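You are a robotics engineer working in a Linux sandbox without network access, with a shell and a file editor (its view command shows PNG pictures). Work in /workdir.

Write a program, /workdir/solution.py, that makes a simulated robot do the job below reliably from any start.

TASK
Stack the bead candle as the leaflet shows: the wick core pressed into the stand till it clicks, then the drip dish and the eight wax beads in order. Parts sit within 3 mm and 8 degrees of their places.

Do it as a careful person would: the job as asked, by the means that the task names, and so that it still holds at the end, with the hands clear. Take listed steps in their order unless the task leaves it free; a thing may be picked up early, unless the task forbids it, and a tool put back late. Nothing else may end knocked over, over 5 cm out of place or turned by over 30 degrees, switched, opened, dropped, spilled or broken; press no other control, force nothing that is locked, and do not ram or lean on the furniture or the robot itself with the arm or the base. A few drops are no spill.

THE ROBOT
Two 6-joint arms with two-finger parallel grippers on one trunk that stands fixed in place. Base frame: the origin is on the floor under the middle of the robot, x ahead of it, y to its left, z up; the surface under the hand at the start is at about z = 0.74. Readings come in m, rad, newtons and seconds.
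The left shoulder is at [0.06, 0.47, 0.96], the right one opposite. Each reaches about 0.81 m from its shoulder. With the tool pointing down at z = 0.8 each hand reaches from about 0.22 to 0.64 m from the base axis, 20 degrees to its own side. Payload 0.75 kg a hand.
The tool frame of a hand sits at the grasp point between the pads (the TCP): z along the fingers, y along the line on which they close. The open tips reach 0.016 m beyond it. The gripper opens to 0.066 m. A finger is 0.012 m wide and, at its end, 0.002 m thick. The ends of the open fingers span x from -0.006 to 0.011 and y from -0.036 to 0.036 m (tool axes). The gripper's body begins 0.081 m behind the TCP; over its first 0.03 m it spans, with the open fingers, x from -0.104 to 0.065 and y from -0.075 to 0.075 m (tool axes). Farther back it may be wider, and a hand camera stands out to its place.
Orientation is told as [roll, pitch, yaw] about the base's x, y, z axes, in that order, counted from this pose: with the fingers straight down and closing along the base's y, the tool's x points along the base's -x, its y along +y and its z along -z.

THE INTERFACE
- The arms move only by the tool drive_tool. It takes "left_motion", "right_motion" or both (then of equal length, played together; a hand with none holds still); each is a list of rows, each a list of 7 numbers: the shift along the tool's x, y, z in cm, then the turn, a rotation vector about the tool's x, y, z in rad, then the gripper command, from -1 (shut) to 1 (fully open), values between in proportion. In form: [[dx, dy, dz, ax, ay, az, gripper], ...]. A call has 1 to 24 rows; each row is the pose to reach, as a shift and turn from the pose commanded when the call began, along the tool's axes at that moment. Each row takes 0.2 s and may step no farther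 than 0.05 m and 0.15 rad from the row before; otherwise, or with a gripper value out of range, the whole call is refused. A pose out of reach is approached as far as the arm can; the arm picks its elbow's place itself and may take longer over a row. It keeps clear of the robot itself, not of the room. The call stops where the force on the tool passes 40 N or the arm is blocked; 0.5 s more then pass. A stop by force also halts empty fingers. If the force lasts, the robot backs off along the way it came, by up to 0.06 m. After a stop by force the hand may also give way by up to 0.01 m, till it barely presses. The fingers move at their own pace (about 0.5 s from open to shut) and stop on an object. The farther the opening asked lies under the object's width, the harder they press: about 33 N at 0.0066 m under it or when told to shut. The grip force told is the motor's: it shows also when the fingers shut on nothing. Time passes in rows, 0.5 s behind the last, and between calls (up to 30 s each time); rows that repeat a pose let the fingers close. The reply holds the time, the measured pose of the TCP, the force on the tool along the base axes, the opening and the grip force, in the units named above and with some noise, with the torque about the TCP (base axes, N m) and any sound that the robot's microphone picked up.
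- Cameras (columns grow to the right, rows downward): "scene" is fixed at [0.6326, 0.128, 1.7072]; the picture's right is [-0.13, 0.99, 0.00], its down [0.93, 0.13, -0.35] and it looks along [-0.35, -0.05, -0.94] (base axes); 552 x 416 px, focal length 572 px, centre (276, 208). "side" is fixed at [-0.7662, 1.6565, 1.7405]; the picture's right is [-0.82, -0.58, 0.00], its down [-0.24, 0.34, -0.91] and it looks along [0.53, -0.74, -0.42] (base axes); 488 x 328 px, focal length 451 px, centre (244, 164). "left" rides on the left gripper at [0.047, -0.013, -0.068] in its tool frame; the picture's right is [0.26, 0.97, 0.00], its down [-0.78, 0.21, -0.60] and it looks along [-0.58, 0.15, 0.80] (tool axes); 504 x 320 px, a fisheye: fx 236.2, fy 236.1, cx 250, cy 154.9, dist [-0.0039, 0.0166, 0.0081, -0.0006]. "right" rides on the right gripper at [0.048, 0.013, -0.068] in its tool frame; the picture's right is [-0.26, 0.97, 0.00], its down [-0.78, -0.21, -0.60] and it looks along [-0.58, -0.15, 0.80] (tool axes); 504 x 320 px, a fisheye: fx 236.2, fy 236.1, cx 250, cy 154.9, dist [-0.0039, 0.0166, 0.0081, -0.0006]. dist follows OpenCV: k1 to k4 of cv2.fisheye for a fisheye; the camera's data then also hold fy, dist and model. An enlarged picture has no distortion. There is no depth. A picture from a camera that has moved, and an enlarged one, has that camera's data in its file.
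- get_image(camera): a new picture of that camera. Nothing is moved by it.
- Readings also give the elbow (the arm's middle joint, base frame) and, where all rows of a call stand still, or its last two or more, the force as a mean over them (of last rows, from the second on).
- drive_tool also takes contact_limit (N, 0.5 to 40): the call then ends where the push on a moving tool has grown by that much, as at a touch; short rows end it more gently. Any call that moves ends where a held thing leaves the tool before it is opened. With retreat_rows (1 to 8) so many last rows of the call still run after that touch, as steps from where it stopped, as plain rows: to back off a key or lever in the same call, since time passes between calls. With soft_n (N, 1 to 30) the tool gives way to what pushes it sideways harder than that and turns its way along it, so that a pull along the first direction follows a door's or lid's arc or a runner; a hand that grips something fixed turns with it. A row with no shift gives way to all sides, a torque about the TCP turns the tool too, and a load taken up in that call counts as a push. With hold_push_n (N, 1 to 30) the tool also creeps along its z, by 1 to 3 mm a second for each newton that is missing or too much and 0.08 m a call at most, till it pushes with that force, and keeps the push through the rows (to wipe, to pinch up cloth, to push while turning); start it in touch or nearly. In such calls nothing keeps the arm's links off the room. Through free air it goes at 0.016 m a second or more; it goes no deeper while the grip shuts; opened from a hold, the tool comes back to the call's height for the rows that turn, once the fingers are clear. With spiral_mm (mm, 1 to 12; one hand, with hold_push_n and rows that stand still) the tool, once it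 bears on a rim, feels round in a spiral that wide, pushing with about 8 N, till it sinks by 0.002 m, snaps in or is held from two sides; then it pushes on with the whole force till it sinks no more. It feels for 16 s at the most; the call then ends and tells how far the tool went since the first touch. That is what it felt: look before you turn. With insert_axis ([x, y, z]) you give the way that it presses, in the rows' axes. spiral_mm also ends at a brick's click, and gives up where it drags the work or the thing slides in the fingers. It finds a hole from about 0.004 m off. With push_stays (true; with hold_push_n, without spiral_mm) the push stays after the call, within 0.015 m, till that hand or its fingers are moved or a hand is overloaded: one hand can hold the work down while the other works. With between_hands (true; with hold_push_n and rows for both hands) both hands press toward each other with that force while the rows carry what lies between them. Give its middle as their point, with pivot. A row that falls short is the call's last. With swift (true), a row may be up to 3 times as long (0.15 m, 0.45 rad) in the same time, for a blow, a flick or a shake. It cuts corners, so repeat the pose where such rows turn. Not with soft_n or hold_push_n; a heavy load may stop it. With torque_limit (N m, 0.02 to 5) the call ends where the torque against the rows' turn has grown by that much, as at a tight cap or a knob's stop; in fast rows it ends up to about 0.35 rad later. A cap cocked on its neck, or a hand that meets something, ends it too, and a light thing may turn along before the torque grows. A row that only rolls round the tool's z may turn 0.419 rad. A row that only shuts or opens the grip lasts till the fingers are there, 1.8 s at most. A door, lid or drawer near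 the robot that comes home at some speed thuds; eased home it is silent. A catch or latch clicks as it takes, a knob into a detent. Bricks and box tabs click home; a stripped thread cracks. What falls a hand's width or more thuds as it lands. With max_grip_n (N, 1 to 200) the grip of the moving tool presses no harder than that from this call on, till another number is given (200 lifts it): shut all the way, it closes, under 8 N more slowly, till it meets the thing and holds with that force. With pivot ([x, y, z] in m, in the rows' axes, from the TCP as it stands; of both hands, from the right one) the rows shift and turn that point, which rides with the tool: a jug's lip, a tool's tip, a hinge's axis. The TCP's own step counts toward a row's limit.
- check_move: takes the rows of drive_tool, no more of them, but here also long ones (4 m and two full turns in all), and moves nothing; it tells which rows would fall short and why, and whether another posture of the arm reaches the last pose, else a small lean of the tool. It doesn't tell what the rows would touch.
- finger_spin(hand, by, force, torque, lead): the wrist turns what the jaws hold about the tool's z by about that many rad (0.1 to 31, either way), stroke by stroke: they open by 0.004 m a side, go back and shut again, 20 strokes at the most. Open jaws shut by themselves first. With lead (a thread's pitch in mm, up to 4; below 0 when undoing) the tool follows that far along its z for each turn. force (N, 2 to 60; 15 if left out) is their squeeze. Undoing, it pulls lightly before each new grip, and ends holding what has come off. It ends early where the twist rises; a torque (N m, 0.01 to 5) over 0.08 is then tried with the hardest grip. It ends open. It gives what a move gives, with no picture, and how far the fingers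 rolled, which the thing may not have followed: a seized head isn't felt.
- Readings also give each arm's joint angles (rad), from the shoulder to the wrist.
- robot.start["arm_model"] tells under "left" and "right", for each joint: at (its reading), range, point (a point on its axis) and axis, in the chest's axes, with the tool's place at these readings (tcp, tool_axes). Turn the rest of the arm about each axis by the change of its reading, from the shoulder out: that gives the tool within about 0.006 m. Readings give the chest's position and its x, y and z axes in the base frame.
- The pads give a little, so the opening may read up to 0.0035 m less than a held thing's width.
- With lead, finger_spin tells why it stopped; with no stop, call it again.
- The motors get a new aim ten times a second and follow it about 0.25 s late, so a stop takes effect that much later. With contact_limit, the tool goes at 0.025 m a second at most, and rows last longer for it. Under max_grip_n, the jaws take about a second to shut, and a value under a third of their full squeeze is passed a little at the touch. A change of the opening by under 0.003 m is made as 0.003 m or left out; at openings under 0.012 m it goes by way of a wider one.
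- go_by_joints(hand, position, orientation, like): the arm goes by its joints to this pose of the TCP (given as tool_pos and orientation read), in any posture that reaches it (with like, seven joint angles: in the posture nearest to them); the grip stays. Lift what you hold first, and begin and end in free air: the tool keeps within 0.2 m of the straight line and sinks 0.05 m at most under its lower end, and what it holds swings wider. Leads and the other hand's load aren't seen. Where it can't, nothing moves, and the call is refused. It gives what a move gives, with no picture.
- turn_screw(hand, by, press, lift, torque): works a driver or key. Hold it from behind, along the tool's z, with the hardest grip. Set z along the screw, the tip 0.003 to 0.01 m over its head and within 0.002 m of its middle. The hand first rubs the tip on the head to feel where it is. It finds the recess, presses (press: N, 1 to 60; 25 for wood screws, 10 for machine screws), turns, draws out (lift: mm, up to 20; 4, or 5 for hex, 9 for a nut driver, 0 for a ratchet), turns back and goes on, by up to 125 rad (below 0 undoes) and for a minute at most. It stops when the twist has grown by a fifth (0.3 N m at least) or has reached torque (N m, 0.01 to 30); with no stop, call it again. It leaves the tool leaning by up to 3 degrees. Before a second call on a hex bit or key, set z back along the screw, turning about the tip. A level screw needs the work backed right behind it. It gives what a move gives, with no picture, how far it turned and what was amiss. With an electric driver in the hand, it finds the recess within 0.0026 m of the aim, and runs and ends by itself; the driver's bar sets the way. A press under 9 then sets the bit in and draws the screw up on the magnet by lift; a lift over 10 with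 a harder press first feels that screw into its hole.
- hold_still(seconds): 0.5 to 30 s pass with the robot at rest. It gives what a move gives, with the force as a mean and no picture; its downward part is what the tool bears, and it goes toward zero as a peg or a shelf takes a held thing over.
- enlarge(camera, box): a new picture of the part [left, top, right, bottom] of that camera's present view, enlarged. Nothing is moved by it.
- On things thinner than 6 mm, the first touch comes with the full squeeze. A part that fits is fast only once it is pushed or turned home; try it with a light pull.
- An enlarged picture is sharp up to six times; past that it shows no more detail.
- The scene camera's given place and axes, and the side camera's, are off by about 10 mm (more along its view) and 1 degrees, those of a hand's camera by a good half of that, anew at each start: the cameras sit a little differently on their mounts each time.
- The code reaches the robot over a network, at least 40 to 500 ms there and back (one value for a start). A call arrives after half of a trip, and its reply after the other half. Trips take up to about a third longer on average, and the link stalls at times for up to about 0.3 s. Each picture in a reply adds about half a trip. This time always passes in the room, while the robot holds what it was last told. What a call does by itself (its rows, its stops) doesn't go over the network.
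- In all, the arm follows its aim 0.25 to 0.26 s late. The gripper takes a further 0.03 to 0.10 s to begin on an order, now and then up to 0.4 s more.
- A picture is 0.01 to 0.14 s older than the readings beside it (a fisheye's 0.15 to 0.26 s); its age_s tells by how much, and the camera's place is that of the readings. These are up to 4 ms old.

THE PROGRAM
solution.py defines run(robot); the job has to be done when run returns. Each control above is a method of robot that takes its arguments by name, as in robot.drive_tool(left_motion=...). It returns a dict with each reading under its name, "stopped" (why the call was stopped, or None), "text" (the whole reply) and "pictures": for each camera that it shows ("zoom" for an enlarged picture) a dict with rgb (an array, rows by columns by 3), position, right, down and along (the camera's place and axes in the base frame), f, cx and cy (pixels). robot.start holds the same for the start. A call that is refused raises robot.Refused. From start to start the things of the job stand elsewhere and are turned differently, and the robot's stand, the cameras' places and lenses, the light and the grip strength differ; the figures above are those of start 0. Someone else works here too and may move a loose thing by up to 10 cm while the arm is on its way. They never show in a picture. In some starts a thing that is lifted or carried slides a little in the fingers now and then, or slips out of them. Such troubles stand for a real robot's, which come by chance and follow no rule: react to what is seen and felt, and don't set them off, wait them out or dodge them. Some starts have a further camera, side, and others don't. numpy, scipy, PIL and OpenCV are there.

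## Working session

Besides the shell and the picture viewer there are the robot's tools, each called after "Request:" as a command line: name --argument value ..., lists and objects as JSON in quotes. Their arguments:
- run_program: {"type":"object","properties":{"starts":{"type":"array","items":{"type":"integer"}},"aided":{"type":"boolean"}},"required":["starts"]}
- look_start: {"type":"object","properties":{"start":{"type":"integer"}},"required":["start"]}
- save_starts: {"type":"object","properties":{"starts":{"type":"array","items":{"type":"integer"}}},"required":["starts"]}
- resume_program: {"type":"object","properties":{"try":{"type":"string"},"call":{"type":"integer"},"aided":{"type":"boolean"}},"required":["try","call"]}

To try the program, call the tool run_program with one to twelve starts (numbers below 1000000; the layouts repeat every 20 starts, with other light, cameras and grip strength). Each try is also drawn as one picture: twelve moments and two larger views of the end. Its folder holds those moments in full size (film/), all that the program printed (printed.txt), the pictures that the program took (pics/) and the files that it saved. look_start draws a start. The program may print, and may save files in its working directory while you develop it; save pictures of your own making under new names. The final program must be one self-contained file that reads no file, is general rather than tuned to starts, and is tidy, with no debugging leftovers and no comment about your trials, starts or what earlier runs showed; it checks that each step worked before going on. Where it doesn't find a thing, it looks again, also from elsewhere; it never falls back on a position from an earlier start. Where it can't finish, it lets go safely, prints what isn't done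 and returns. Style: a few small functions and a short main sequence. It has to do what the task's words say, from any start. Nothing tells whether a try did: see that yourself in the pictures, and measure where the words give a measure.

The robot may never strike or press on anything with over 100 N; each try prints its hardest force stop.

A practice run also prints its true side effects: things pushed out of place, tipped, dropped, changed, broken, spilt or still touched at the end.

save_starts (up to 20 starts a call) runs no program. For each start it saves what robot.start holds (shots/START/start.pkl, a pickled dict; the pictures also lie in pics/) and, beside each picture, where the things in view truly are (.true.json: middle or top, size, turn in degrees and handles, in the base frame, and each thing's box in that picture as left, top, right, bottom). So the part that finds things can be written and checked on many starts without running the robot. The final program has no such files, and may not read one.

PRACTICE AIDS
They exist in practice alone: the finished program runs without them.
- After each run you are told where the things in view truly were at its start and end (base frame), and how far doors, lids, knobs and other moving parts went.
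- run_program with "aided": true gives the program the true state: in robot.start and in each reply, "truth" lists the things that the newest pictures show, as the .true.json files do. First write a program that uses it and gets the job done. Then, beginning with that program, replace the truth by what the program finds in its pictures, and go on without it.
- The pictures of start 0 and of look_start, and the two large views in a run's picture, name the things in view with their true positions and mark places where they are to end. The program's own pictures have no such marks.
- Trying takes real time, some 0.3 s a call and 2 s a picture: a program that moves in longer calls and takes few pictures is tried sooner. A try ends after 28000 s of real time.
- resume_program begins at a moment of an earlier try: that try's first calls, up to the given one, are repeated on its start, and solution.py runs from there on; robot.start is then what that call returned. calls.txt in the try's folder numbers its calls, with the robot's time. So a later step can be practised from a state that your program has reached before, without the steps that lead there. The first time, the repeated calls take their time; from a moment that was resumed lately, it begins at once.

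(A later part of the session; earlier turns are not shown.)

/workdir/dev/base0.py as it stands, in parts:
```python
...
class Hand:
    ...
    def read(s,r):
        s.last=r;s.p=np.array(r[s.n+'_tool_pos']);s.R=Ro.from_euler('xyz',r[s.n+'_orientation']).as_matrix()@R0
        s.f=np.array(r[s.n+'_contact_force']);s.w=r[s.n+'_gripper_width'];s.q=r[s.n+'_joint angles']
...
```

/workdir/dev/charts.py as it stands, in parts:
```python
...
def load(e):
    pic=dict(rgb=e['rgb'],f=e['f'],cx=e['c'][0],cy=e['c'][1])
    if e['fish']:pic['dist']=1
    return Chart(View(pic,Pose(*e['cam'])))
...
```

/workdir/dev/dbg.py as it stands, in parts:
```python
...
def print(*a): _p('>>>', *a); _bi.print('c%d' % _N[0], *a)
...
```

Request:
run_program --starts '[3000,3001,3002,3003,3004,3005,3006,3007,3008,3009]'

```text
start 3000: the program ran to its end; ended at 763 s after 718 calls; force stops 0; side effects: none; picture: runs/034_start3000/film.png
truly, at the start (base frame, m): iron candle stand middle [0.401, 0.09, 0.757], turned -95.0 degrees; drip dish middle [0.356, -0.075, 0.754], turned 70.0 degrees; fluted wax bead middle [0.411, 0.268, 0.757], turned -165.0 degrees; flat wax bead middle [0.393, 0.428, 0.754], turned -132.0 degrees; round wax bead middle [0.366, -0.228, 0.76], turned -77.0 degrees; six-sided wax bead middle [0.299, 0.415, 0.756], turned 7.0 degrees; drum wax bead middle [0.441, -0.133, 0.756], turned 143.0 degrees; flower wax bead middle [0.312, 0.228, 0.754], turned -28.0 degrees; cone wax bead middle [0.46, -0.013, 0.756], turned 10.0 degrees; small wax bead middle [0.339, 0.317, 0.755], turned 44.0 degrees; wick core middle [0.454, -0.208, 0.825], turned 89.0 degrees; bead board middle [0.379, 0.333, 0.744], turned -85.0 degrees; core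 board middle [0.411, -0.132, 0.755], turned -91.0 degrees; bead candle leaflet middle [0.646, 0.089, 0.873], turned -87.0 degrees
truly, at the end (base frame, m): iron candle stand middle [0.401, 0.09, 0.757], turned -95.0 degrees; drip dish middle [0.401, 0.09, 0.779], turned 79.0 degrees; fluted wax bead middle [0.401, 0.09, 0.785], turned 173.0 degrees; flat wax bead middle [0.401, 0.09, 0.798], turned -177.0 degrees; round wax bead middle [0.401, 0.09, 0.814], turned -58.0 degrees; six-sided wax bead middle [0.402, 0.09, 0.832], turned -32.0 degrees; drum wax bead middle [0.401, 0.09, 0.846], turned 159.0 degrees; flower wax bead middle [0.401, 0.09, 0.858], turned -37.0 degrees; cone wax bead middle [0.401, 0.09, 0.872], turned -14.0 degrees; small wax bead middle [0.402, 0.09, 0.887], turned 20.0 degrees; wick core middle [0.401, 0.09, 0.832], turned 105.0 degrees; bead board middle [0.379, 0.333, 0.744], turned -85.0 degrees; teal t-shirt middle [0.573, 0.634, 0.79], its own corners (two of the hem, then the upper outer ends) [[0.672, 0.591, 0.746], [0.64, 0.61, 0.745], [0.67, 0.674, 0.775], [0.67, 0.659, 0.748]], the middle of its top edge [0.514, 0.656, 0.822], 12% lying open
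Trouble: the right hand lost sight of the dish

start 3001: the program ran to its end; ended at 993 s after 749 calls; force stops 0; side effects: none; picture: runs/034_start3001/film.png
truly, at the start (base frame, m): iron candle stand middle [0.495, 0.105, 0.757], turned 82.0 degrees; drip dish middle [0.428, -0.056, 0.754], turned 92.0 degrees; fluted wax bead middle [0.365, 0.196, 0.756], turned -4.0 degrees; flat wax bead middle [0.471, 0.41, 0.754], turned -69.0 degrees; round wax bead middle [0.522, -0.257, 0.755], turned 166.0 degrees; six-sided wax bead middle [0.395, 0.385, 0.756], turned 161.0 degrees; drum wax bead middle [0.364, -0.157, 0.756], turned -1.0 degrees; flower wax bead middle [0.483, 0.278, 0.754], turned 141.0 degrees; cone wax bead middle [0.351, -0.012, 0.755], turned -38.0 degrees; small wax bead middle [0.41, 0.32, 0.755], turned 34.0 degrees; wick core middle [0.485, -0.205, 0.825], turned 93.0 degrees; core board middle [0.436, -0.133, 0.755], turned -87.0 degrees; bead board middle [0.46, 0.303, 0.744], turned -91.0 degrees; bead candle leaflet middle [0.693, 0.06, 0.873], turned -83.0 degrees
truly, at the end (base frame, m): iron candle stand middle [0.495, 0.105, 0.757], turned 82.0 degrees; drip dish middle [0.495, 0.105, 0.779], turned 108.0 degrees; fluted wax bead middle [0.495, 0.105, 0.785], turned -56.0 degrees; flat wax bead middle [0.495, 0.105, 0.798], turned -101.0 degrees; round wax bead middle [0.495, 0.105, 0.814], turned 137.0 degrees; six-sided wax bead middle [0.495, 0.105, 0.832], turned 170.0 degrees; drum wax bead middle [0.495, 0.105, 0.846], turned 25.0 degrees; flower wax bead middle [0.495, 0.105, 0.858], turned 122.0 degrees; cone wax bead middle [0.495, 0.105, 0.872], turned -7.0 degrees; small wax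 bead middle [0.495, 0.105, 0.887], turned 14.0 degrees; wick core middle [0.495, 0.105, 0.832], turned 113.0 degrees; bead board middle [0.461, 0.304, 0.744], turned -91.0 degrees

start 3002: the program ran to its end; ended at 841 s after 757 calls; force stops 0; side effects: none; picture: runs/034_start3002/film.png
truly, at the start (base frame, m): iron candle stand middle [0.461, 0.034, 0.757], turned -5.0 degrees; drip dish middle [0.361, -0.094, 0.754], turned 179.0 degrees; fluted wax bead middle [0.495, 0.199, 0.757], turned -112.0 degrees; flat wax bead middle [0.461, 0.378, 0.754], turned 173.0 degrees; round wax bead middle [0.398, -0.299, 0.76], turned 89.0 degrees; six-sided wax bead middle [0.371, 0.344, 0.756], turned 20.0 degrees; drum wax bead middle [0.473, -0.193, 0.756], turned -134.0 degrees; flower wax bead middle [0.384, 0.238, 0.754], turned -28.0 degrees; cone wax bead middle [0.491, -0.122, 0.758], turned 89.0 degrees; small wax bead middle [0.415, 0.134, 0.752], turned -104.0 degrees; wick core middle [0.487, -0.269, 0.825], turned 89.0 degrees; core board middle [0.443, -0.193, 0.755], turned -91.0 degrees; bead board middle [0.452, 0.261, 0.744], turned -82.0 degrees
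truly, at the end (base frame, m): iron candle stand middle [0.461, 0.034, 0.757], turned -5.0 degrees; drip dish middle [0.461, 0.034, 0.779], turned -176.0 degrees; fluted wax bead middle [0.461, 0.033, 0.785], turned -126.0 degrees; flat wax bead middle [0.461, 0.034, 0.798], turned 138.0 degrees; round wax bead middle [0.46, 0.034, 0.814], turned 120.0 degrees; six-sided wax bead middle [0.46, 0.034, 0.832], turned -14.0 degrees; drum wax bead middle [0.46, 0.034, 0.846], turned -112.0 degrees; flower wax bead middle [0.461, 0.034, 0.858], turned -39.0 degrees; cone wax bead middle [0.461, 0.034, 0.872], turned 104.0 degrees; small wax bead middle [0.461, 0.034, 0.887], turned -62.0 degrees; wick core middle [0.461, 0.034, 0.832], turned 117.0 degrees; bead board middle [0.452, 0.261, 0.744], turned -83.0 degrees; core board middle [0.443, -0.193, 0.755], turned -91.0 degrees; teal t-shirt middle [0.623, 0.584, 0.79], its own corners (two of the hem, then the upper outer ends) [[0.723, 0.541, 0.746], [0.69, 0.559, 0.745], [0.72, 0.624, 0.775], [0.72, 0.609, 0.748]], the middle of its top edge [0.565, 0.606, 0.822], 12% lying open

start 3003: the program ran to its end; ended at 868 s after 712 calls; force stops 0; side effects: none; picture: runs/034_start3003/film.png
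truly, at the start (base frame, m): iron candle stand middle [0.488, 0.084, 0.757], turned -165.0 degrees; drip dish middle [0.372, -0.122, 0.754], turned 72.0 degrees; fluted wax bead middle [0.49, 0.229, 0.757], turned 90.0 degrees; flat wax bead middle [0.511, 0.343, 0.754], turned 176.0 degrees; round wax bead middle [0.367, -0.248, 0.755], turned -77.0 degrees; six-sided wax bead middle [0.361, 0.411, 0.756], turned -90.0 degrees; drum wax bead middle [0.349, -0.01, 0.756], turned -9.0 degrees; flower wax bead middle [0.372, 0.275, 0.754], turned 112.0 degrees; cone wax bead middle [0.456, -0.093, 0.758], turned -94.0 degrees; small wax bead middle [0.373, 0.204, 0.755], turned -25.0 degrees; wick core middle [0.466, -0.198, 0.825], turned 88.0 degrees; core board middle [0.423, -0.122, 0.755], turned -92.0 degrees; bead board middle [0.445, 0.305, 0.744], turned -90.0 degrees; bead candle leaflet middle [0.688, 0.084, 0.873], turned -91.0 degrees
truly, at the end (base frame, m): iron candle stand middle [0.488, 0.084, 0.757], turned -165.0 degrees; drip dish middle [0.488, 0.084, 0.779], turned 75.0 degrees; fluted wax bead middle [0.488, 0.083, 0.785], turned 76.0 degrees; flat wax bead middle [0.488, 0.084, 0.798], turned 152.0 degrees; round wax bead middle [0.488, 0.083, 0.814], turned 66.0 degrees; six-sided wax bead middle [0.488, 0.083, 0.832], turned -128.0 degrees; drum wax bead middle [0.488, 0.084, 0.846], turned 8.0 degrees; flower wax bead middle [0.488, 0.083, 0.858], turned 102.0 degrees; cone wax bead middle [0.488, 0.083, 0.872], turned -83.0 degrees; small wax bead middle [0.488, 0.084, 0.887], turned -28.0 degrees; wick core middle [0.488, 0.084, 0.832], turned 102.0 degrees; bead board middle [0.445, 0.305, 0.744], turned -90.0 degrees

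start 3004: the program ran to its end; ended at 771 s after 697 calls; force stops 0; side effects: none; picture: runs/034_start3004/film.png
truly, at the start (base frame, m): iron candle stand middle [0.349, 0.123, 0.757], turned -84.0 degrees; drip dish middle [0.326, -0.076, 0.754], turned -31.0 degrees; fluted wax bead middle [0.444, 0.25, 0.757], turned 39.0 degrees; flat wax bead middle [0.332, 0.246, 0.754], turned 178.0 degrees; round wax bead middle [0.297, -0.2, 0.755], turned -123.0 degrees; six-sided wax bead middle [0.36, 0.373, 0.756], turned -99.0 degrees; drum wax bead middle [0.463, -0.007, 0.756], turned 124.0 degrees; flower wax bead middle [0.4, 0.456, 0.754], turned -143.0 degrees; cone wax bead middle [0.309, 0.023, 0.758], turned 162.0 degrees; small wax bead middle [0.37, 0.311, 0.755], turned -64.0 degrees; wick core middle [0.44, -0.16, 0.825], turned 90.0 degrees; core board middle [0.395, -0.085, 0.755], turned -90.0 degrees; bead board middle [0.395, 0.355, 0.744], turned -90.0 degrees; bead candle leaflet middle [0.637, 0.163, 0.873], turned -83.0 degrees
truly, at the end (base frame, m): iron candle stand middle [0.349, 0.124, 0.757], turned -85.0 degrees; drip dish middle [0.349, 0.125, 0.779], turned -21.0 degrees; fluted wax bead middle [0.349, 0.124, 0.785], turned 22.0 degrees; flat wax bead middle [0.349, 0.124, 0.798], turned 172.0 degrees; round wax bead middle [0.348, 0.124, 0.814], turned 97.0 degrees; six-sided wax bead middle [0.349, 0.125, 0.832], turned -136.0 degrees; drum wax bead middle [0.348, 0.124, 0.846], turned 140.0 degrees; flower wax bead middle [0.349, 0.125, 0.858], turned 170.0 degrees; cone wax bead middle [0.349, 0.125, 0.872], turned 160.0 degrees; small wax bead middle [0.349, 0.124, 0.887], turned -82.0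 degrees; wick core middle [0.349, 0.124, 0.832], turned 111.0 degrees; bead board middle [0.395, 0.355, 0.744], turned -90.0 degrees; teal t-shirt middle [0.573, 0.684, 0.79], its own corners (two of the hem, then the upper outer ends) [[0.673, 0.641, 0.746], [0.64, 0.659, 0.745], [0.67, 0.724, 0.775], [0.67, 0.709, 0.748]], the middle of its top edge [0.515, 0.706, 0.822], 12% lying open

start 3005: the program ran to its end; ended at 786 s after 719 calls; force stops 0; side effects: none; picture: runs/034_start3005/film.png
truly, at the start (base frame, m): iron candle stand middle [0.416, 0.174, 0.757], turned -149.0 degrees; drip dish middle [0.357, -0.009, 0.754], turned -44.0 degrees; fluted wax bead middle [0.45, 0.319, 0.757], turned 85.0 degrees; flat wax bead middle [0.417, 0.522, 0.752], turned 34.0 degrees; round wax bead middle [0.32, -0.189, 0.751], turned 172.0 degrees; six-sided wax bead middle [0.335, 0.526, 0.754], turned -68.0 degrees; drum wax bead middle [0.443, -0.04, 0.756], turned 90.0 degrees; flower wax bead middle [0.34, 0.394, 0.754], turned -154.0 degrees; cone wax bead middle [0.437, 0.053, 0.758], turned -97.0 degrees; small wax bead middle [0.453, 0.372, 0.755], turned 177.0 degrees; wick core middle [0.44, -0.11, 0.825], turned 90.0 degrees; core board middle [0.395, -0.035, 0.755], turned -90.0 degrees; bead board middle [0.412, 0.399, 0.744], turned -95.0 degrees; bead candle leaflet middle [0.642, 0.144, 0.873], turned -94.0 degrees
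truly, at the end (base frame, m): iron candle stand middle [0.416, 0.174, 0.757], turned -149.0 degrees; drip dish middle [0.416, 0.174, 0.779], turned -26.0 degrees; fluted wax bead middle [0.416, 0.174, 0.785], turned 103.0 degrees; flat wax bead middle [0.416, 0.174, 0.798], turned -93.0 degrees; round wax bead middle [0.416, 0.174, 0.814], turned -161.0 degrees; six-sided wax bead middle [0.416, 0.174, 0.832], turned 163.0 degrees; drum wax bead middle [0.416, 0.174, 0.846], turned 103.0 degrees; flower wax bead middle [0.416, 0.174, 0.858], turned -179.0 degrees; cone wax bead middle [0.416, 0.174, 0.872], turned -146.0 degrees; small wax bead middle [0.416, 0.174, 0.887], turned 153.0 degrees; wick core middle [0.416, 0.174, 0.832], turned 105.0 degrees; bead board middle [0.412, 0.399, 0.744], turned -95.0 degrees

start 3006: the program ran to its end; ended at 851 s after 708 calls; force stops 0; side effects: none; picture: runs/034_start3006/film.png
truly, at the start (base frame, m): iron candle stand middle [0.479, 0.052, 0.757], turned -78.0 degrees; drip dish middle [0.479, -0.159, 0.754], turned 90.0 degrees; fluted wax bead middle [0.555, 0.231, 0.757], turned 96.0 degrees; flat wax bead middle [0.558, 0.376, 0.752], turned 106.0 degrees; round wax bead middle [0.431, -0.302, 0.76], turned -171.0 degrees; six-sided wax bead middle [0.423, 0.268, 0.756], turned 176.0 degrees; drum wax bead middle [0.396, -0.078, 0.756], turned 95.0 degrees; flower wax bead middle [0.4, 0.185, 0.752], turned -3.0 degrees; cone wax bead middle [0.47, -0.077, 0.758], turned 18.0 degrees; small wax bead middle [0.462, 0.161, 0.755], turned -178.0 degrees; wick core middle [0.503, -0.259, 0.825], turned 95.0 degrees; core board middle [0.452, -0.188, 0.755], turned -85.0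 degrees; bead candle leaflet middle [0.747, -0.018, 0.873], turned -95.0 degrees; bead board middle [0.495, 0.255, 0.744], turned -90.0 degrees
truly, at the end (base frame, m): iron candle stand middle [0.479, 0.051, 0.757], turned -79.0 degrees; drip dish middle [0.478, 0.051, 0.779], turned 104.0 degrees; fluted wax bead middle [0.478, 0.051, 0.785], turned 77.0 degrees; flat wax bead middle [0.479, 0.052, 0.798], turned -24.0 degrees; round wax bead middle [0.48, 0.052, 0.814], turned -148.0 degrees; six-sided wax bead middle [0.479, 0.052, 0.832], turned 160.0 degrees; drum wax bead middle [0.479, 0.052, 0.846], turned 101.0 degrees; flower wax bead middle [0.479, 0.051, 0.858], turned -49.0 degrees; cone wax bead middle [0.479, 0.052, 0.872], turned 25.0 degrees; small wax bead middle [0.479, 0.052, 0.887], turned 173.0 degrees; wick core middle [0.479, 0.051, 0.832], turned 127.0 degrees; bead board middle [0.495, 0.255, 0.744], turned -90.0 degrees; core board middle [0.452, -0.188, 0.755], turned -85.0 degrees

start 3007: the program ran to its end; ended at 912 s after 713 calls; force stops 0; side effects: none; picture: runs/034_start3007/film.png
truly, at the start (base frame, m): iron candle stand middle [0.482, 0.093, 0.757], turned -16.0 degrees; drip dish middle [0.376, -0.032, 0.754], turned 26.0 degrees; fluted wax bead middle [0.47, 0.227, 0.757], turned 88.0 degrees; flat wax bead middle [0.432, 0.422, 0.753], turned 25.0 degrees; round wax bead middle [0.367, -0.164, 0.76], turned 43.0 degrees; six-sided wax bead middle [0.387, 0.351, 0.756], turned 88.0 degrees; drum wax bead middle [0.44, -0.109, 0.756], turned -168.0 degrees; flower wax bead middle [0.351, 0.264, 0.754], turned -33.0 degrees; cone wax bead middle [0.449, -0.046, 0.758], turned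 100.0 degrees; small wax bead middle [0.444, 0.288, 0.755], turned -141.0 degrees; wick core middle [0.471, -0.191, 0.825], turned 100.0 degrees; bead board middle [0.427, 0.304, 0.744], turned -92.0 degrees; bead candle leaflet middle [0.69, 0.1, 0.873], turned -98.0 degrees; core board middle [0.414, -0.125, 0.755], turned -80.0 degrees
truly, at the end (base frame, m): iron candle stand middle [0.482, 0.093, 0.757], turned -16.0 degrees; drip dish middle [0.482, 0.093, 0.779], turned 42.0 degrees; fluted wax bead middle [0.482, 0.093, 0.785], turned 77.0 degrees; flat wax bead middle [0.482, 0.093, 0.798], turned -95.0 degrees; round wax bead middle [0.482, 0.093, 0.814], turned 50.0 degrees; six-sided wax bead middle [0.482, 0.093, 0.832], turned 103.0 degrees; drum wax bead middle [0.482, 0.093, 0.846], turned -150.0 degrees; flower wax bead middle [0.482, 0.093, 0.858], turned -43.0 degrees; cone wax bead middle [0.482, 0.093, 0.872], turned 94.0 degrees; small wax bead middle [0.482, 0.093, 0.887], turned -158.0 degrees; wick core middle [0.482, 0.093, 0.832], turned 121.0 degrees; bead board middle [0.427, 0.304, 0.744], turned -92.0 degrees

start 3008: the program ran to its end; ended at 732 s after 699 calls; force stops 0; side effects: none; picture: runs/034_start3008/film.png
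truly, at the start (base frame, m): iron candle stand middle [0.373, 0.016, 0.757], turned -84.0 degrees; drip dish middle [0.345, -0.101, 0.754], turned 98.0 degrees; fluted wax bead middle [0.444, 0.14, 0.757], turned -121.0 degrees; flat wax bead middle [0.415, 0.286, 0.754], turned -161.0 degrees; round wax bead middle [0.303, -0.248, 0.756], turned 104.0 degrees; six-sided wax bead middle [0.298, 0.329, 0.756], turned -129.0 degrees; drum wax bead middle [0.421, -0.124, 0.756], turned 149.0 degrees; flower wax bead middle [0.337, 0.261, 0.754], turned -87.0 degrees; cone wax bead middle [0.481, -0.062, 0.756], turned 95.0 degrees; small wax bead middle [0.367, 0.137, 0.755], turned 11.0 degrees; wick core middle [0.448, -0.258, 0.825], turned 92.0 degrees; bead board middle [0.367, 0.245, 0.744], turned -82.0 degrees; bead candle leaflet middle [0.639, 0.034, 0.873], turned -83.0 degrees; core board middle [0.4, -0.185, 0.755], turned -88.0 degrees
truly, at the end (base frame, m): iron candle stand middle [0.373, 0.016, 0.757], turned -84.0 degrees; drip dish middle [0.373, 0.016, 0.779], turned 104.0 degrees; fluted wax bead middle [0.374, 0.016, 0.785], turned -136.0 degrees; flat wax bead middle [0.373, 0.016, 0.798], turned 177.0 degrees; round wax bead middle [0.373, 0.016, 0.814], turned -14.0 degrees; six-sided wax bead middle [0.373, 0.016, 0.832], turned -146.0 degrees; drum wax bead middle [0.373, 0.016, 0.846], turned 163.0 degrees; flower wax bead middle [0.373, 0.017, 0.858], turned -104.0 degrees; cone wax bead middle [0.373, 0.016, 0.872], turned 81.0 degrees; small wax bead middle [0.373, 0.016, 0.887], turned 4.0 degrees; wick core middle [0.373, 0.016, 0.832], turned 129.0 degrees; bead board middle [0.367, 0.245, 0.744], turned -82.0 degrees; teal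 t-shirt middle [0.573, 0.584, 0.79], its own corners (two of the hem, then the upper outer ends) [[0.673, 0.541, 0.746], [0.64, 0.559, 0.745], [0.67, 0.624, 0.775], [0.67, 0.609, 0.748]], the middle of its top edge [0.515, 0.606, 0.822], 12% lying open; core board middle [0.4, -0.185, 0.755], turned -88.0 degrees; washing basket middle [0.57, 0.59, 0.782], turned -90.0 degrees

start 3009: the program ran to its end; ended at 701 s after 687 calls; force stops 0; side effects: none; picture: runs/034_start3009/film.png
truly, at the start (base frame, m): iron candle stand middle [0.484, 0.078, 0.757], turned 105.0 degrees; drip dish middle [0.356, -0.132, 0.754], turned -144.0 degrees; fluted wax bead middle [0.465, 0.194, 0.757], turned 176.0 degrees; flat wax bead middle [0.543, 0.192, 0.752], turned 1.0 degrees; round wax bead middle [0.42, -0.286, 0.751], turned -41.0 degrees; six-sided wax bead middle [0.372, 0.356, 0.756], turned -152.0 degrees; drum wax bead middle [0.539, -0.255, 0.747], turned 23.0 degrees; flower wax bead middle [0.4, 0.257, 0.754], turned 90.0 degrees; cone wax bead middle [0.483, -0.062, 0.758], turned -139.0 degrees; small wax bead middle [0.45, 0.285, 0.755], turned -97.0 degrees; wick core middle [0.464, -0.207, 0.825], turned 87.0 degrees; core board middle [0.422, -0.13, 0.755], turned -93.0 degrees; folded teal t-shirt middle [0.679, -0.479, 0.769], turned -89.0 degrees; folded teal t-shirt middle [0.696, -0.474, 0.749], turned -91.0 degrees; bead board middle [0.445, 0.305, 0.744], turned -90.0 degrees
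truly, at the end (base frame, m): iron candle stand middle [0.484, 0.078, 0.757], turned 105.0 degrees; drip dish middle [0.484, 0.078, 0.779], turned -138.0 degrees; fluted wax bead middle [0.484, 0.078, 0.785], turned 167.0 degrees; flat wax bead middle [0.483, 0.078, 0.798], turned -28.0 degrees; round wax bead middle [0.483, 0.078, 0.814], turned -16.0 degrees; six-sided wax bead middle [0.483, 0.078, 0.832], turned -135.0 degrees; drum wax bead middle [0.484, 0.078, 0.846], turned 50.0 degrees; flower wax bead middle [0.483, 0.079, 0.858], turned 80.0 degrees; cone wax bead middle [0.483, 0.079, 0.872], turned -130.0 degrees; small wax bead middle [0.484, 0.079, 0.887], turned -114.0 degrees; wick core middle [0.484, 0.078, 0.832], turned 97.0 degrees; bead board middle [0.445, 0.305, 0.744], turned -90.0 degrees
```

```bash
cd /workdir && python3 -c "import ast;ast.parse(open('solution.py').read());print('ok')" && wc -l solution.py && grep -n -i -E "truth|open\(|imwrite|\.save\(|pickle|debug|start [0-9]" solution.py; ls -d runs/033* runs/034*; python3 - <<'E'
import glob
from PIL import Image, ImageDraw
ds=sorted(glob.glob('runs/034_start*'))+sorted(glob.glob('runs/033_start*'))
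ds=[d for d in ds if not d.endswith('.png')]
W,H=360,300
m=Image.new('RGB',(W*5,H*4))
for i,d in enumerate(ds):
    z=sorted(glob.glob(d+'/pics/*_zoom.png'))
    if not z: print('none',d); continue
    im=Image.open(z[-1]).convert('RGB'); im.thumbnail((W,H))
    ImageDraw.Draw(im).text((4,4),d.split('/')[-1],fill=(255,0,0))
    m.paste(im,((i%5)*W,(i//5)*H))
m.save('final_montage.png')
E
```

```text
ok
1128 solution.py
runs/033_start3010
runs/033_start3011
runs/033_start3012
runs/033_start3013
runs/033_start3014
runs/033_start3015
runs/033_start3016
runs/033_start3017
runs/033_start3018
runs/033_start3019
runs/034_start3000
runs/034_start3001
runs/034_start3002
runs/034_start3003
runs/034_start3004
runs/034_start3005
runs/034_start3006
runs/034_start3007
runs/034_start3008
runs/034_start3009
```

View /workdir/final_montage.png

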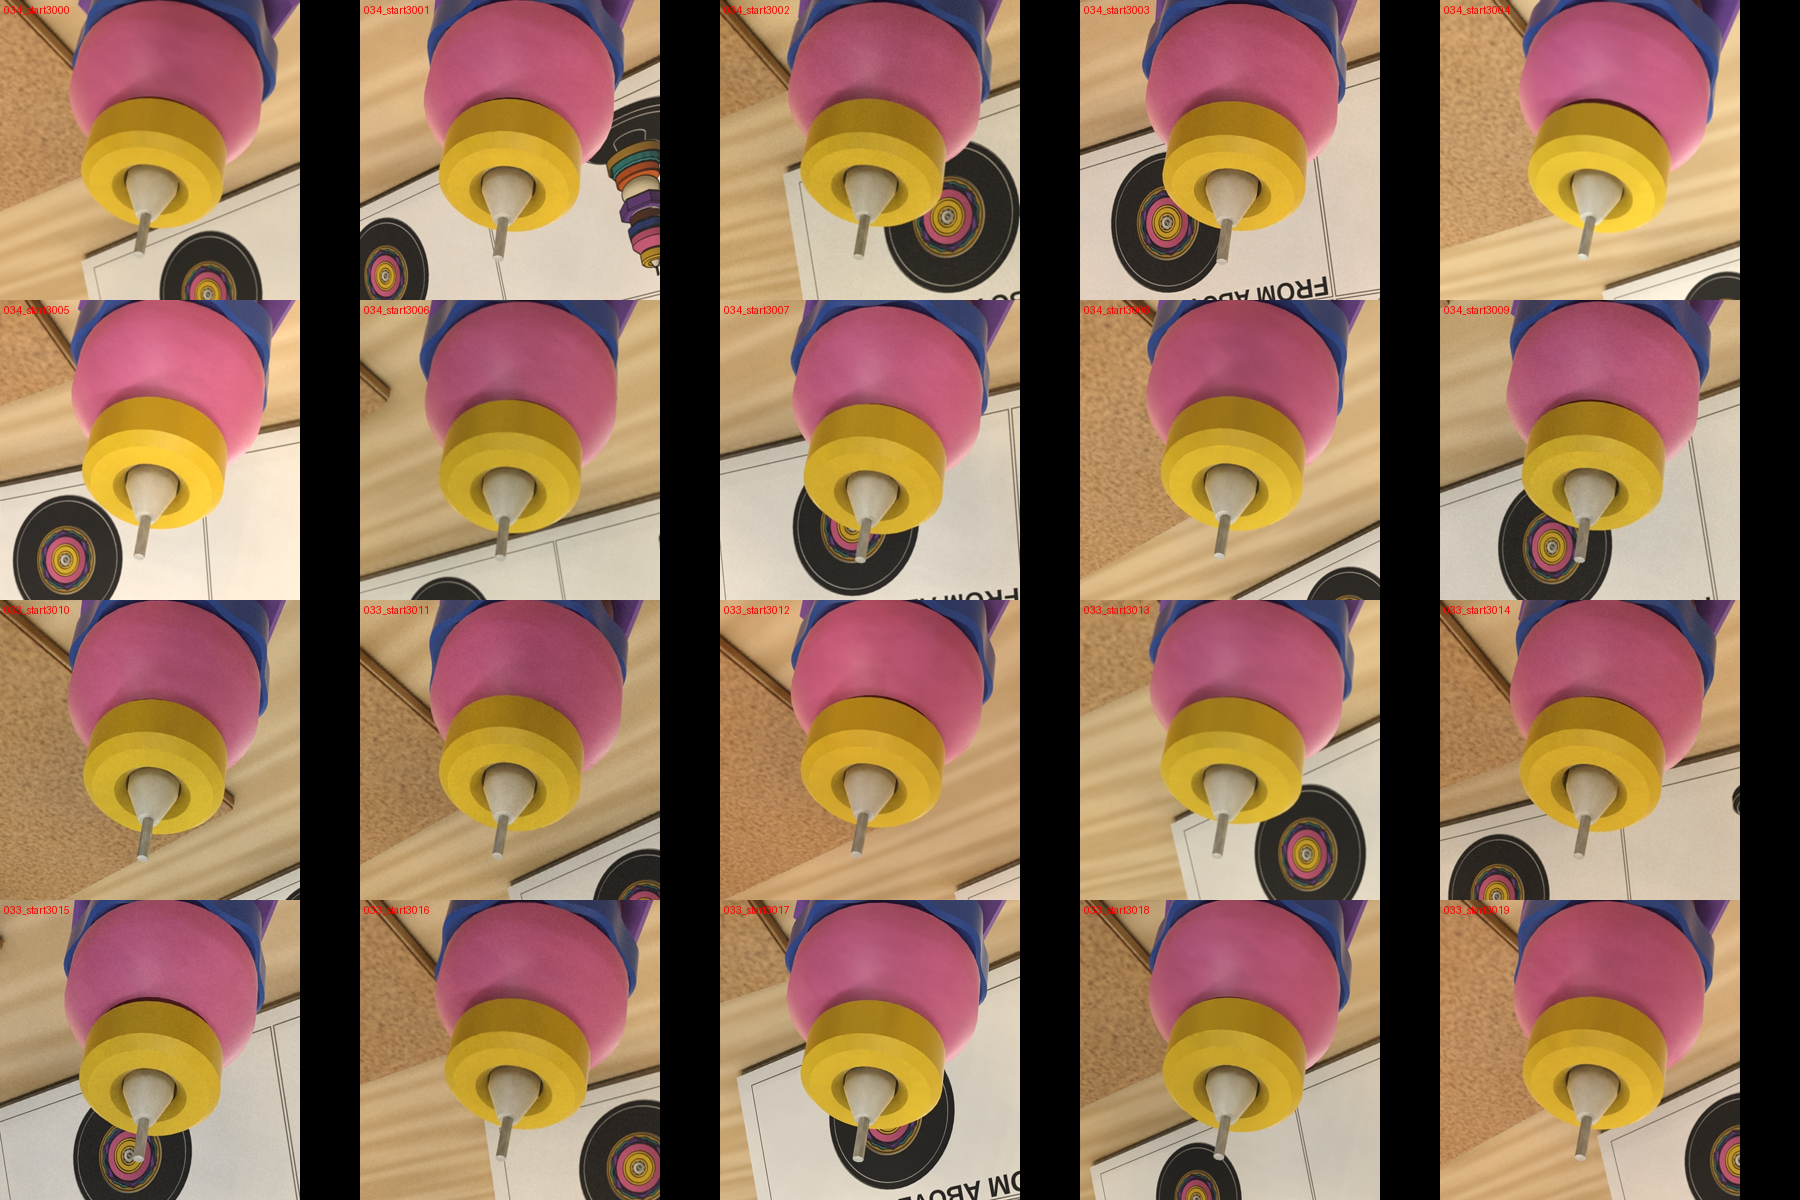

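```bash
cd /workdir && ls runs/034_start3000 && cat runs/034_start3000/printed.txt | tail -20; grep -n -i -E "hex|yaw|facet|flute|degree|symm" solution.py | head -40; sed -n 1,70p solution.py; f=$(ls shots/*/pics/*scene*.true.json | head -1); python3 -c "
import json,sys
for t in json.load(open('$f')) if isinstance(json.load(open('$f')),list) else [json.load(open('$f'))]: print(str(t)[:2500])"
```

```text
calls.txt
film
film.png
pics
printed.txt
solution.py
Trouble: the right hand lost sight of the dish
20:ORDER = ["dish", "fluted", "flat", "round", "six-sided", "drum", "flower", "cone", "small"]
182:    "fluted": bead(bevelled(25.5, 16, 2), 16, 0.034),
307:    "fluted": [(-0.45, -0.25, 0.05), (-1.0, -0.28, -0.1)],
"""Stack the bead candle: press the wick core into the stand, then thread the dish and the eight beads.

The scene camera tells roughly where things lie. Each grasp and each insertion is then steered by the
hand's own camera, by fitting the known outline of a part to an enlarged picture.
"""
from collections import namedtuple
from contextlib import suppress
from itertools import product

import cv2
import numpy as np
from scipy import ndimage
from scipy.optimize import least_squares
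from scipy.spatial.transform import Rotation

MM = 0.001
DEG = np.pi / 180
UP = np.array([0.0, 0.0, 1.0])
TABLE = 0.74
ORDER = ["dish", "fluted", "flat", "round", "six-sided", "drum", "flower", "cone", "small"]


class Trouble(Exception):
    """A step did not work."""


# ---------------------------------------------------------------- geometry

def unit(vector):
    return vector / (np.linalg.norm(vector, axis=-1, keepdims=True) + 1e-12)


def turn(vector):
    return Rotation.from_rotvec(vector).as_matrix()


def turn_vector(matrix):
    return Rotation.from_matrix(matrix).as_rotvec()


def angle_between(a, b):
    return np.arccos(np.clip(unit(a) @ unit(b), -1, 1))


def level_distance(a, b):
    return np.linalg.norm((a - b)[..., :2], axis=-1)


def swing(a, b):
    """The smallest turn that takes direction a to direction b."""
    return turn(unit(np.cross(a, b)) * angle_between(a, b))


def attitude(heading, lean):
    """Tool axes with the fingers leaning from straight down toward a compass heading."""
    return turn(heading * UP) @ turn([0, -lean, 0]) @ np.diag([-1.0, 1.0, -1.0])


class Pose(namedtuple("Pose", "place axes")):
    @property
    def axis(self):
        return self.axes[:, 2]

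    def carry(self, points):
        return self.place + points @ self.axes.T

    def shifted(self, shift):
        return Pose(self.place + shift, self.axes)

    def along(self, distance):
{'time_s': 0.0, 'things': [{'name': 'iron candle stand', 'centre': [0.401, 0.089, 0.757], 'size': [0.11, 0.11, 0.034], 'yaw': -95.0, 'tilt': 0, 'foot_top_z': [0.74, 0.774], 'box': [235, 238, 299, 301]}, {'name': 'drip dish', 'centre': [0.356, -0.075, 0.754], 'size': [0.058, 0.058, 0.011], 'yaw': 70.0, 'tilt': 0, 'foot_top_z': [0.749, 0.76], 'box': [160, 214, 195, 247]}, {'name': 'fluted wax bead', 'centre': [0.411, 0.268, 0.757], 'size': [0.051, 0.051, 0.016], 'yaw': -165.0, 'tilt': 0, 'foot_top_z': [0.749, 0.765], 'box': [354, 272, 385, 303]}, {'name': 'flat wax bead', 'centre': [0.393, 0.428, 0.754], 'size': [0.046, 0.046, 0.01], 'yaw': -132.0, 'tilt': 0, 'foot_top_z': [0.749, 0.759], 'box': [450, 277, 479, 305]}, {'name': 'round wax bead', 'centre': [0.366, -0.228, 0.76], 'size': [0.038, 0.04, 0.022], 'yaw': -77.0, 'tilt': 0, 'foot_top_z': [0.749, 0.771], 'box': [78, 211, 102, 233]}, {'name': 'six-sided wax bead', 'centre': [0.299, 0.415, 0.756], 'size': [0.045, 0.052, 0.014], 'yaw': 7.0, 'tilt': 0, 'foot_top_z': [0.749, 0.763], 'box': [443, 224, 475, 251]}, {'name': 'drum wax bead', 'centre': [0.441, -0.133, 0.756], 'size': [0.034, 0.034, 0.014], 'yaw': 143.0, 'tilt': 0, 'foot_top_z': [0.749, 0.763], 'box': [124, 262, 145, 282]}, {'name': 'flower wax bead', 'centre': [0.312, 0.228, 0.754], 'size': [0.044, 0.044, 0.01], 'yaw': -28.0, 'tilt': 0, 'foot_top_z': [0.749, 0.759], 'box': [339, 218, 365, 243]}, {'name': 'cone wax bead', 'centre': [0.46, -0.013, 0.756], 'size': [0.04, 0.04, 0.018], 'yaw': 10.0, 'tilt': 26, 'foot_top_z': [0.738, 0.775], 'box': [189, 281, 213, 306]}, {'name':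 'small wax bead', 'centre': [0.34, 0.317, 0.755], 'size': [0.028, 0.028, 0.012], 'yaw': 44.0, 'tilt': 0, 'foot_top_z': [0.749, 0.761], 'box': [393, 243, 410, 260]}, {'name': 'wick core', 'centre': [0.454, -0.209, 0.825], 'size': [0.01, 0.01, 0.152], 'yaw': 89.0, 'tilt': 0, 'foot_top_z': [0.749, 0.901], 'box': [59, 250, 90, 275]}, {'name': 'core board', 'centre': [0.411, -0.132, 0.755], 'size': [0.23, 0.18, 0.031], 'yaw': -91.0, 'tilt': 0, 'foot_top_z': [0.74, 0.771], 'box': [61, 199, 215, 319]}, {'name': 'bead candle leaflet', 'centre': [0.646, 0.089, 0.873], 'size': [0.42, 0.193, 0.265], 'yaw': -87.0, 'tilt': 0, 'foot_top_z': [0.74, 1.005], 'box': [72, 345, 393, 416]}, {'name': 'bead board', 'centre': [0.379, 0.333, 0.744], 'size': [0.23, 0.18, 0.009], 'yaw': -85.0, 'tilt': 0, 'foot_top_z': [0.74, 0.749], 'box': [341, 224, 478, 333]}]}
```

```bash
cd /workdir && ls; find . -iname "*leaf*" | head; cat NOTES* notes* 2>/dev/null | head -60; ls runs | head -20
```

```text
__pycache__
build.sh
dev
final_montage.png
pics
runs
shots
show.py
solution.py
src
src_v2
src_v3
src_v4
src_v5
src_v6
start0
tq.sh
tr.sh
011_start11
011_start14
011_start17
011_start18
011_start2
011_start5
013_start11
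013_start14
013_start24
013_start27
014_start14
014_start17
014_start19
014_start40
014_start41
014_start43
014_start44
014_start46
014_start47
014_start48
```

View /workdir/runs/034_start3000/film.png

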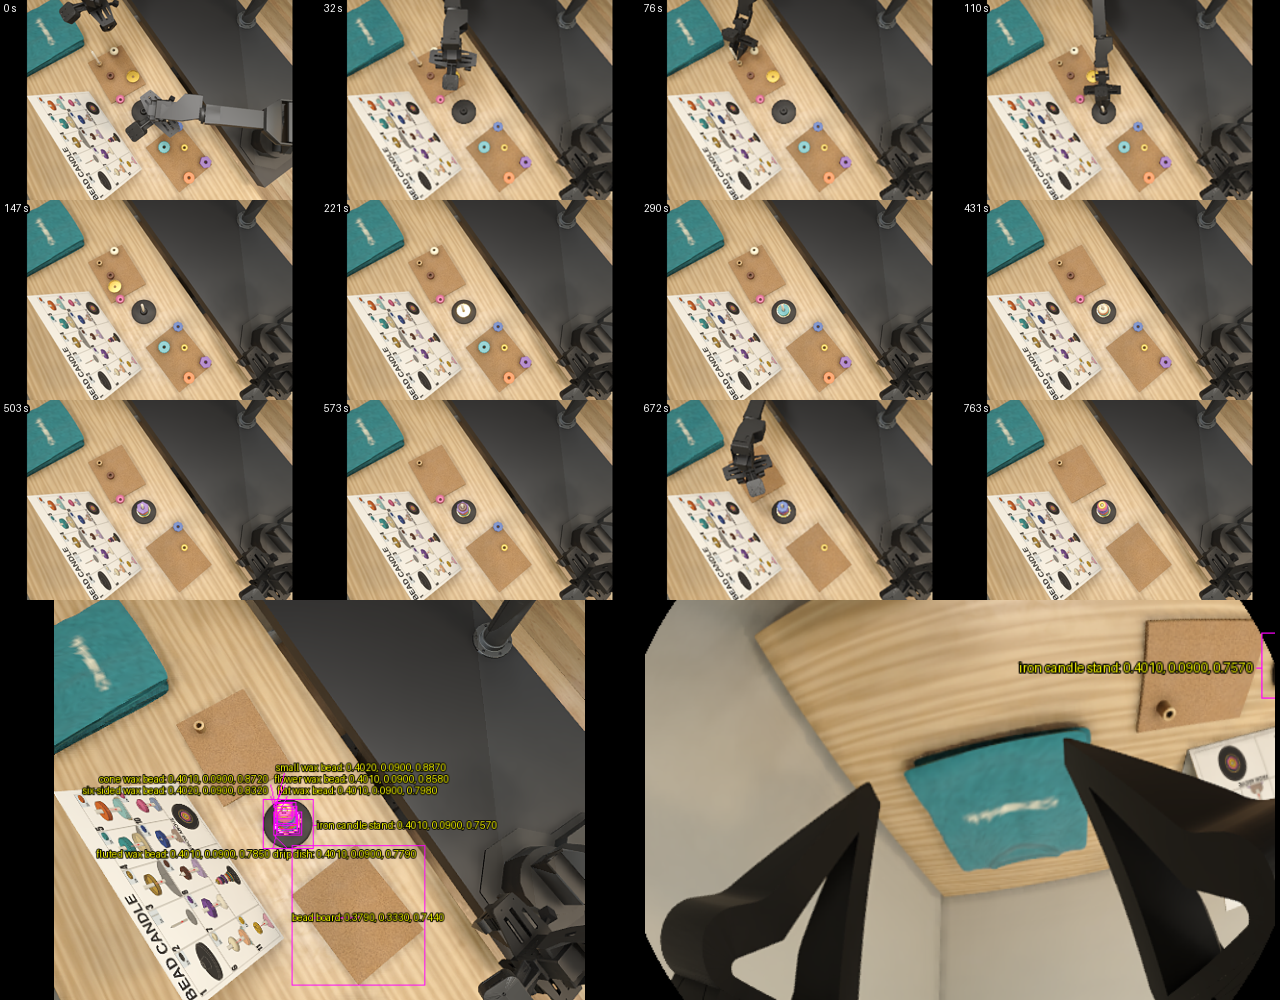

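```bash
cd /workdir && ls -la pics dev | head -100; ls runs/034_start3000/film; python3 -c "
from PIL import Image;import glob
for f in sorted(glob.glob('runs/034_start3000/film/*'))[:20]: print(f,Image.open(f).size)"; cmp solution.py runs/034_start3000/solution.py && echo same
```

```text
dev:
total 196
drwxr-xr-x  3 agent agent 4096 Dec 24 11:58 .
drwxr-xr-x 14 agent agent 4096 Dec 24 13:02 ..
-rw-r--r--  1 agent agent 1780 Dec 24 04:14 an0.py
-rw-r--r--  1 agent agent 2056 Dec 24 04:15 base0.py
-rw-r--r--  1 agent agent 1654 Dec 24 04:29 cal.py
-rw-r--r--  1 agent agent 1914 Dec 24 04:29 calf.py
-rw-r--r--  1 agent agent 2942 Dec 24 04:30 calf2.py
-rw-r--r--  1 agent agent  641 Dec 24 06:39 charts.py
-rw-r--r--  1 agent agent 5096 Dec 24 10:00 dbg.py
-rw-r--r--  1 agent agent  966 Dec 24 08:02 drop.py
-rw-r--r--  1 agent agent 1347 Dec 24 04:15 e1.py
-rw-r--r--  1 agent agent 2315 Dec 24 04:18 e2.py
-rw-r--r--  1 agent agent 2843 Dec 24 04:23 e3.py
-rw-r--r--  1 agent agent 1072 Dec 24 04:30 e4.py
-rw-r--r--  1 agent agent 2347 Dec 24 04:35 e5.py
-rw-r--r--  1 agent agent  266 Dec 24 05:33 ed.py
-rw-r--r--  1 agent agent  607 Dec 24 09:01 insp.py
-rw-r--r--  1 agent agent  467 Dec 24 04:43 lib.py
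-rw-r--r--  1 agent agent  229 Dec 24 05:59 press.sh
-rw-r--r--  1 agent agent 1278 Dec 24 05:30 probe.py
-rw-r--r--  1 agent agent  575 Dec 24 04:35 see.py
-rw-r--r--  1 agent agent 1340 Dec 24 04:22 shapes.py
-rw-r--r--  1 agent agent  735 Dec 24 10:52 slide.py
-rw-r--r--  1 agent agent  569 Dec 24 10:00 spin.py
drwxr-xr-x  2 agent agent 4096 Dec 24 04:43 src_old
-rw-r--r--  1 agent agent  549 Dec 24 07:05 stats.py
-rw-r--r--  1 agent agent 1208 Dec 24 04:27 t1.py
-rw-r--r--  1 agent agent  768 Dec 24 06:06 t10.py
-rw-r--r--  1 agent agent  683 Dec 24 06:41 t11.py
-rw-r--r--  1 agent agent  537 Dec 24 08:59 t12.py
-rw-r--r--  1 agent agent 1819 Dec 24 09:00 t13.py
-rw-r--r--  1 agent agent 1042 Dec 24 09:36 t14.py
-rw-r--r--  1 agent agent 1251 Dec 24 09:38 t15.py
-rw-r--r--  1 agent agent  598 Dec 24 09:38 t16.py
-rw-r--r--  1 agent agent  761 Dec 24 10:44 t17.py
-rw-r--r--  1 agent agent 1176 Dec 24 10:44 t18.py
-rw-r--r--  1 agent agent  636 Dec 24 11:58 t19.py
-rw-r--r--  1 agent agent 1264 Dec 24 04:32 t2.py
-rw-r--r--  1 agent agent 2379 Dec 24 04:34 t3.py
-rw-r--r--  1 agent agent  496 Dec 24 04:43 t4.py
-rw-r--r--  1 agent agent 1691 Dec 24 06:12 t5.py
-rw-r--r--  1 agent agent 2377 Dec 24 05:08 t6.py
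-rw-r--r--  1 agent agent 2321 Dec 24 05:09 t7.py
-rw-r--r--  1 agent agent 1304 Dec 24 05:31 t8.py
-rw-r--r--  1 agent agent 1813 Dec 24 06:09 t9.py
-rw-r--r--  1 agent agent 8652 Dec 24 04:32 vis.py

pics:
total 8
drwxr-xr-x  2 agent agent 4096 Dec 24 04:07 .
drwxr-xr-x 14 agent agent 4096 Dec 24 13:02 ..
00_0s.png
01_32s.png
02_76s.png
03_110s.png
04_147s.png
05_221s.png
06_290s.png
07_431s.png
08_503s.png
09_573s.png
10_672s.png
11_763s.png
runs/034_start3000/film/00_0s.png (640, 400)
runs/034_start3000/film/01_32s.png (640, 400)
runs/034_start3000/film/02_76s.png (640, 400)
runs/034_start3000/film/03_110s.png (640, 400)
runs/034_start3000/film/04_147s.png (640, 400)
runs/034_start3000/film/05_221s.png (640, 400)
runs/034_start3000/film/06_290s.png (640, 400)
runs/034_start3000/film/07_431s.png (640, 400)
runs/034_start3000/film/08_503s.png (640, 400)
runs/034_start3000/film/09_573s.png (640, 400)
runs/034_start3000/film/10_672s.png (640, 400)
runs/034_start3000/film/11_763s.png (640, 400)
same
```

```bash
cd /workdir && cat dev/e1.py; ls /tmp/*.png 2>/dev/null | head -50; python3 - <<'E'
from PIL import Image
im=Image.open('runs/034_start3000/film/11_763s.png').convert('RGB')
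c=im.crop((20,150,300,400)).resize((1400,1250),Image.LANCZOS).rotate(-125,Image.BICUBIC,expand=True)
c.thumbnail((1500,1500)); c.save('/tmp/leaflet_view.png')
E
```

```text
def run(robot):
    L=Hand(robot,'left');Rh=Hand(robot,'right');T=truth(robot.start)
    S=np.array(T['iron candle stand']['centre']);B=np.array(T['fluted wax bead']['centre'])
    log=[]
    def pic(c='left'):
        r=robot.get_image(camera=c);log.append((r['pictures'][c],L.p,L.R,L.q))
    Rh.go([.2,-.3,1.05],att(.9,0),0)
    L.go([.25,.45,1.05],att(0,0),0)
    pic('scene')
    for b in ([50,120,230,260],[190,160,370,300],[310,170,490,320]):
        log.append((robot.enlarge(camera='scene',box=b)['pictures']['zoom'],))
    for P,zs in ((B,(.95,.87,.80)),(S,(.95,.87,.82))):
      for tilt in (0,.4):
        for z in zs:
            p=np.array([*P[:2],z]);print(p*1000,tilt)
            L.go(p,att(L.head(p),tilt),3,True);pic()
    L.go([S[0],S[1]+.15,.86],att(0,0))
    robot.get_image(camera='side')
    def sz(P,w):
        c=robot.start['pictures']['side'];q=np.array([c['right'],c['down'],c['along']])@(P-c['position'])
        u=c['cx']+c['f']*q[0]/q[2];v=c['cy']+c['f']*q[1]/q[2]
        robot.enlarge(camera='side',box=[int(u-w),int(max(0,v-w*.67)),int(u+w),int(v+w*.67)])
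    sz(L.p+[0,0,.08],130);sz(L.p+[0,0,.02],55)
    for w in (.066,.03,0):
        L.grip(w);print(L.w);pic()
    L.grip(.04)
    L.go([S[0],S[1]+.15,.86],att(-1.57,0))
    sz(L.p+[0,0,.08],130);sz(L.p+[0,0,.02],55)
    pickle.dump(log,open('log.pkl','wb'))
/tmp/a.png
/tmp/b.png
/tmp/c.png
/tmp/ends.png
/tmp/m.png
/tmp/m1.png
/tmp/m2.png
/tmp/tr.png
```

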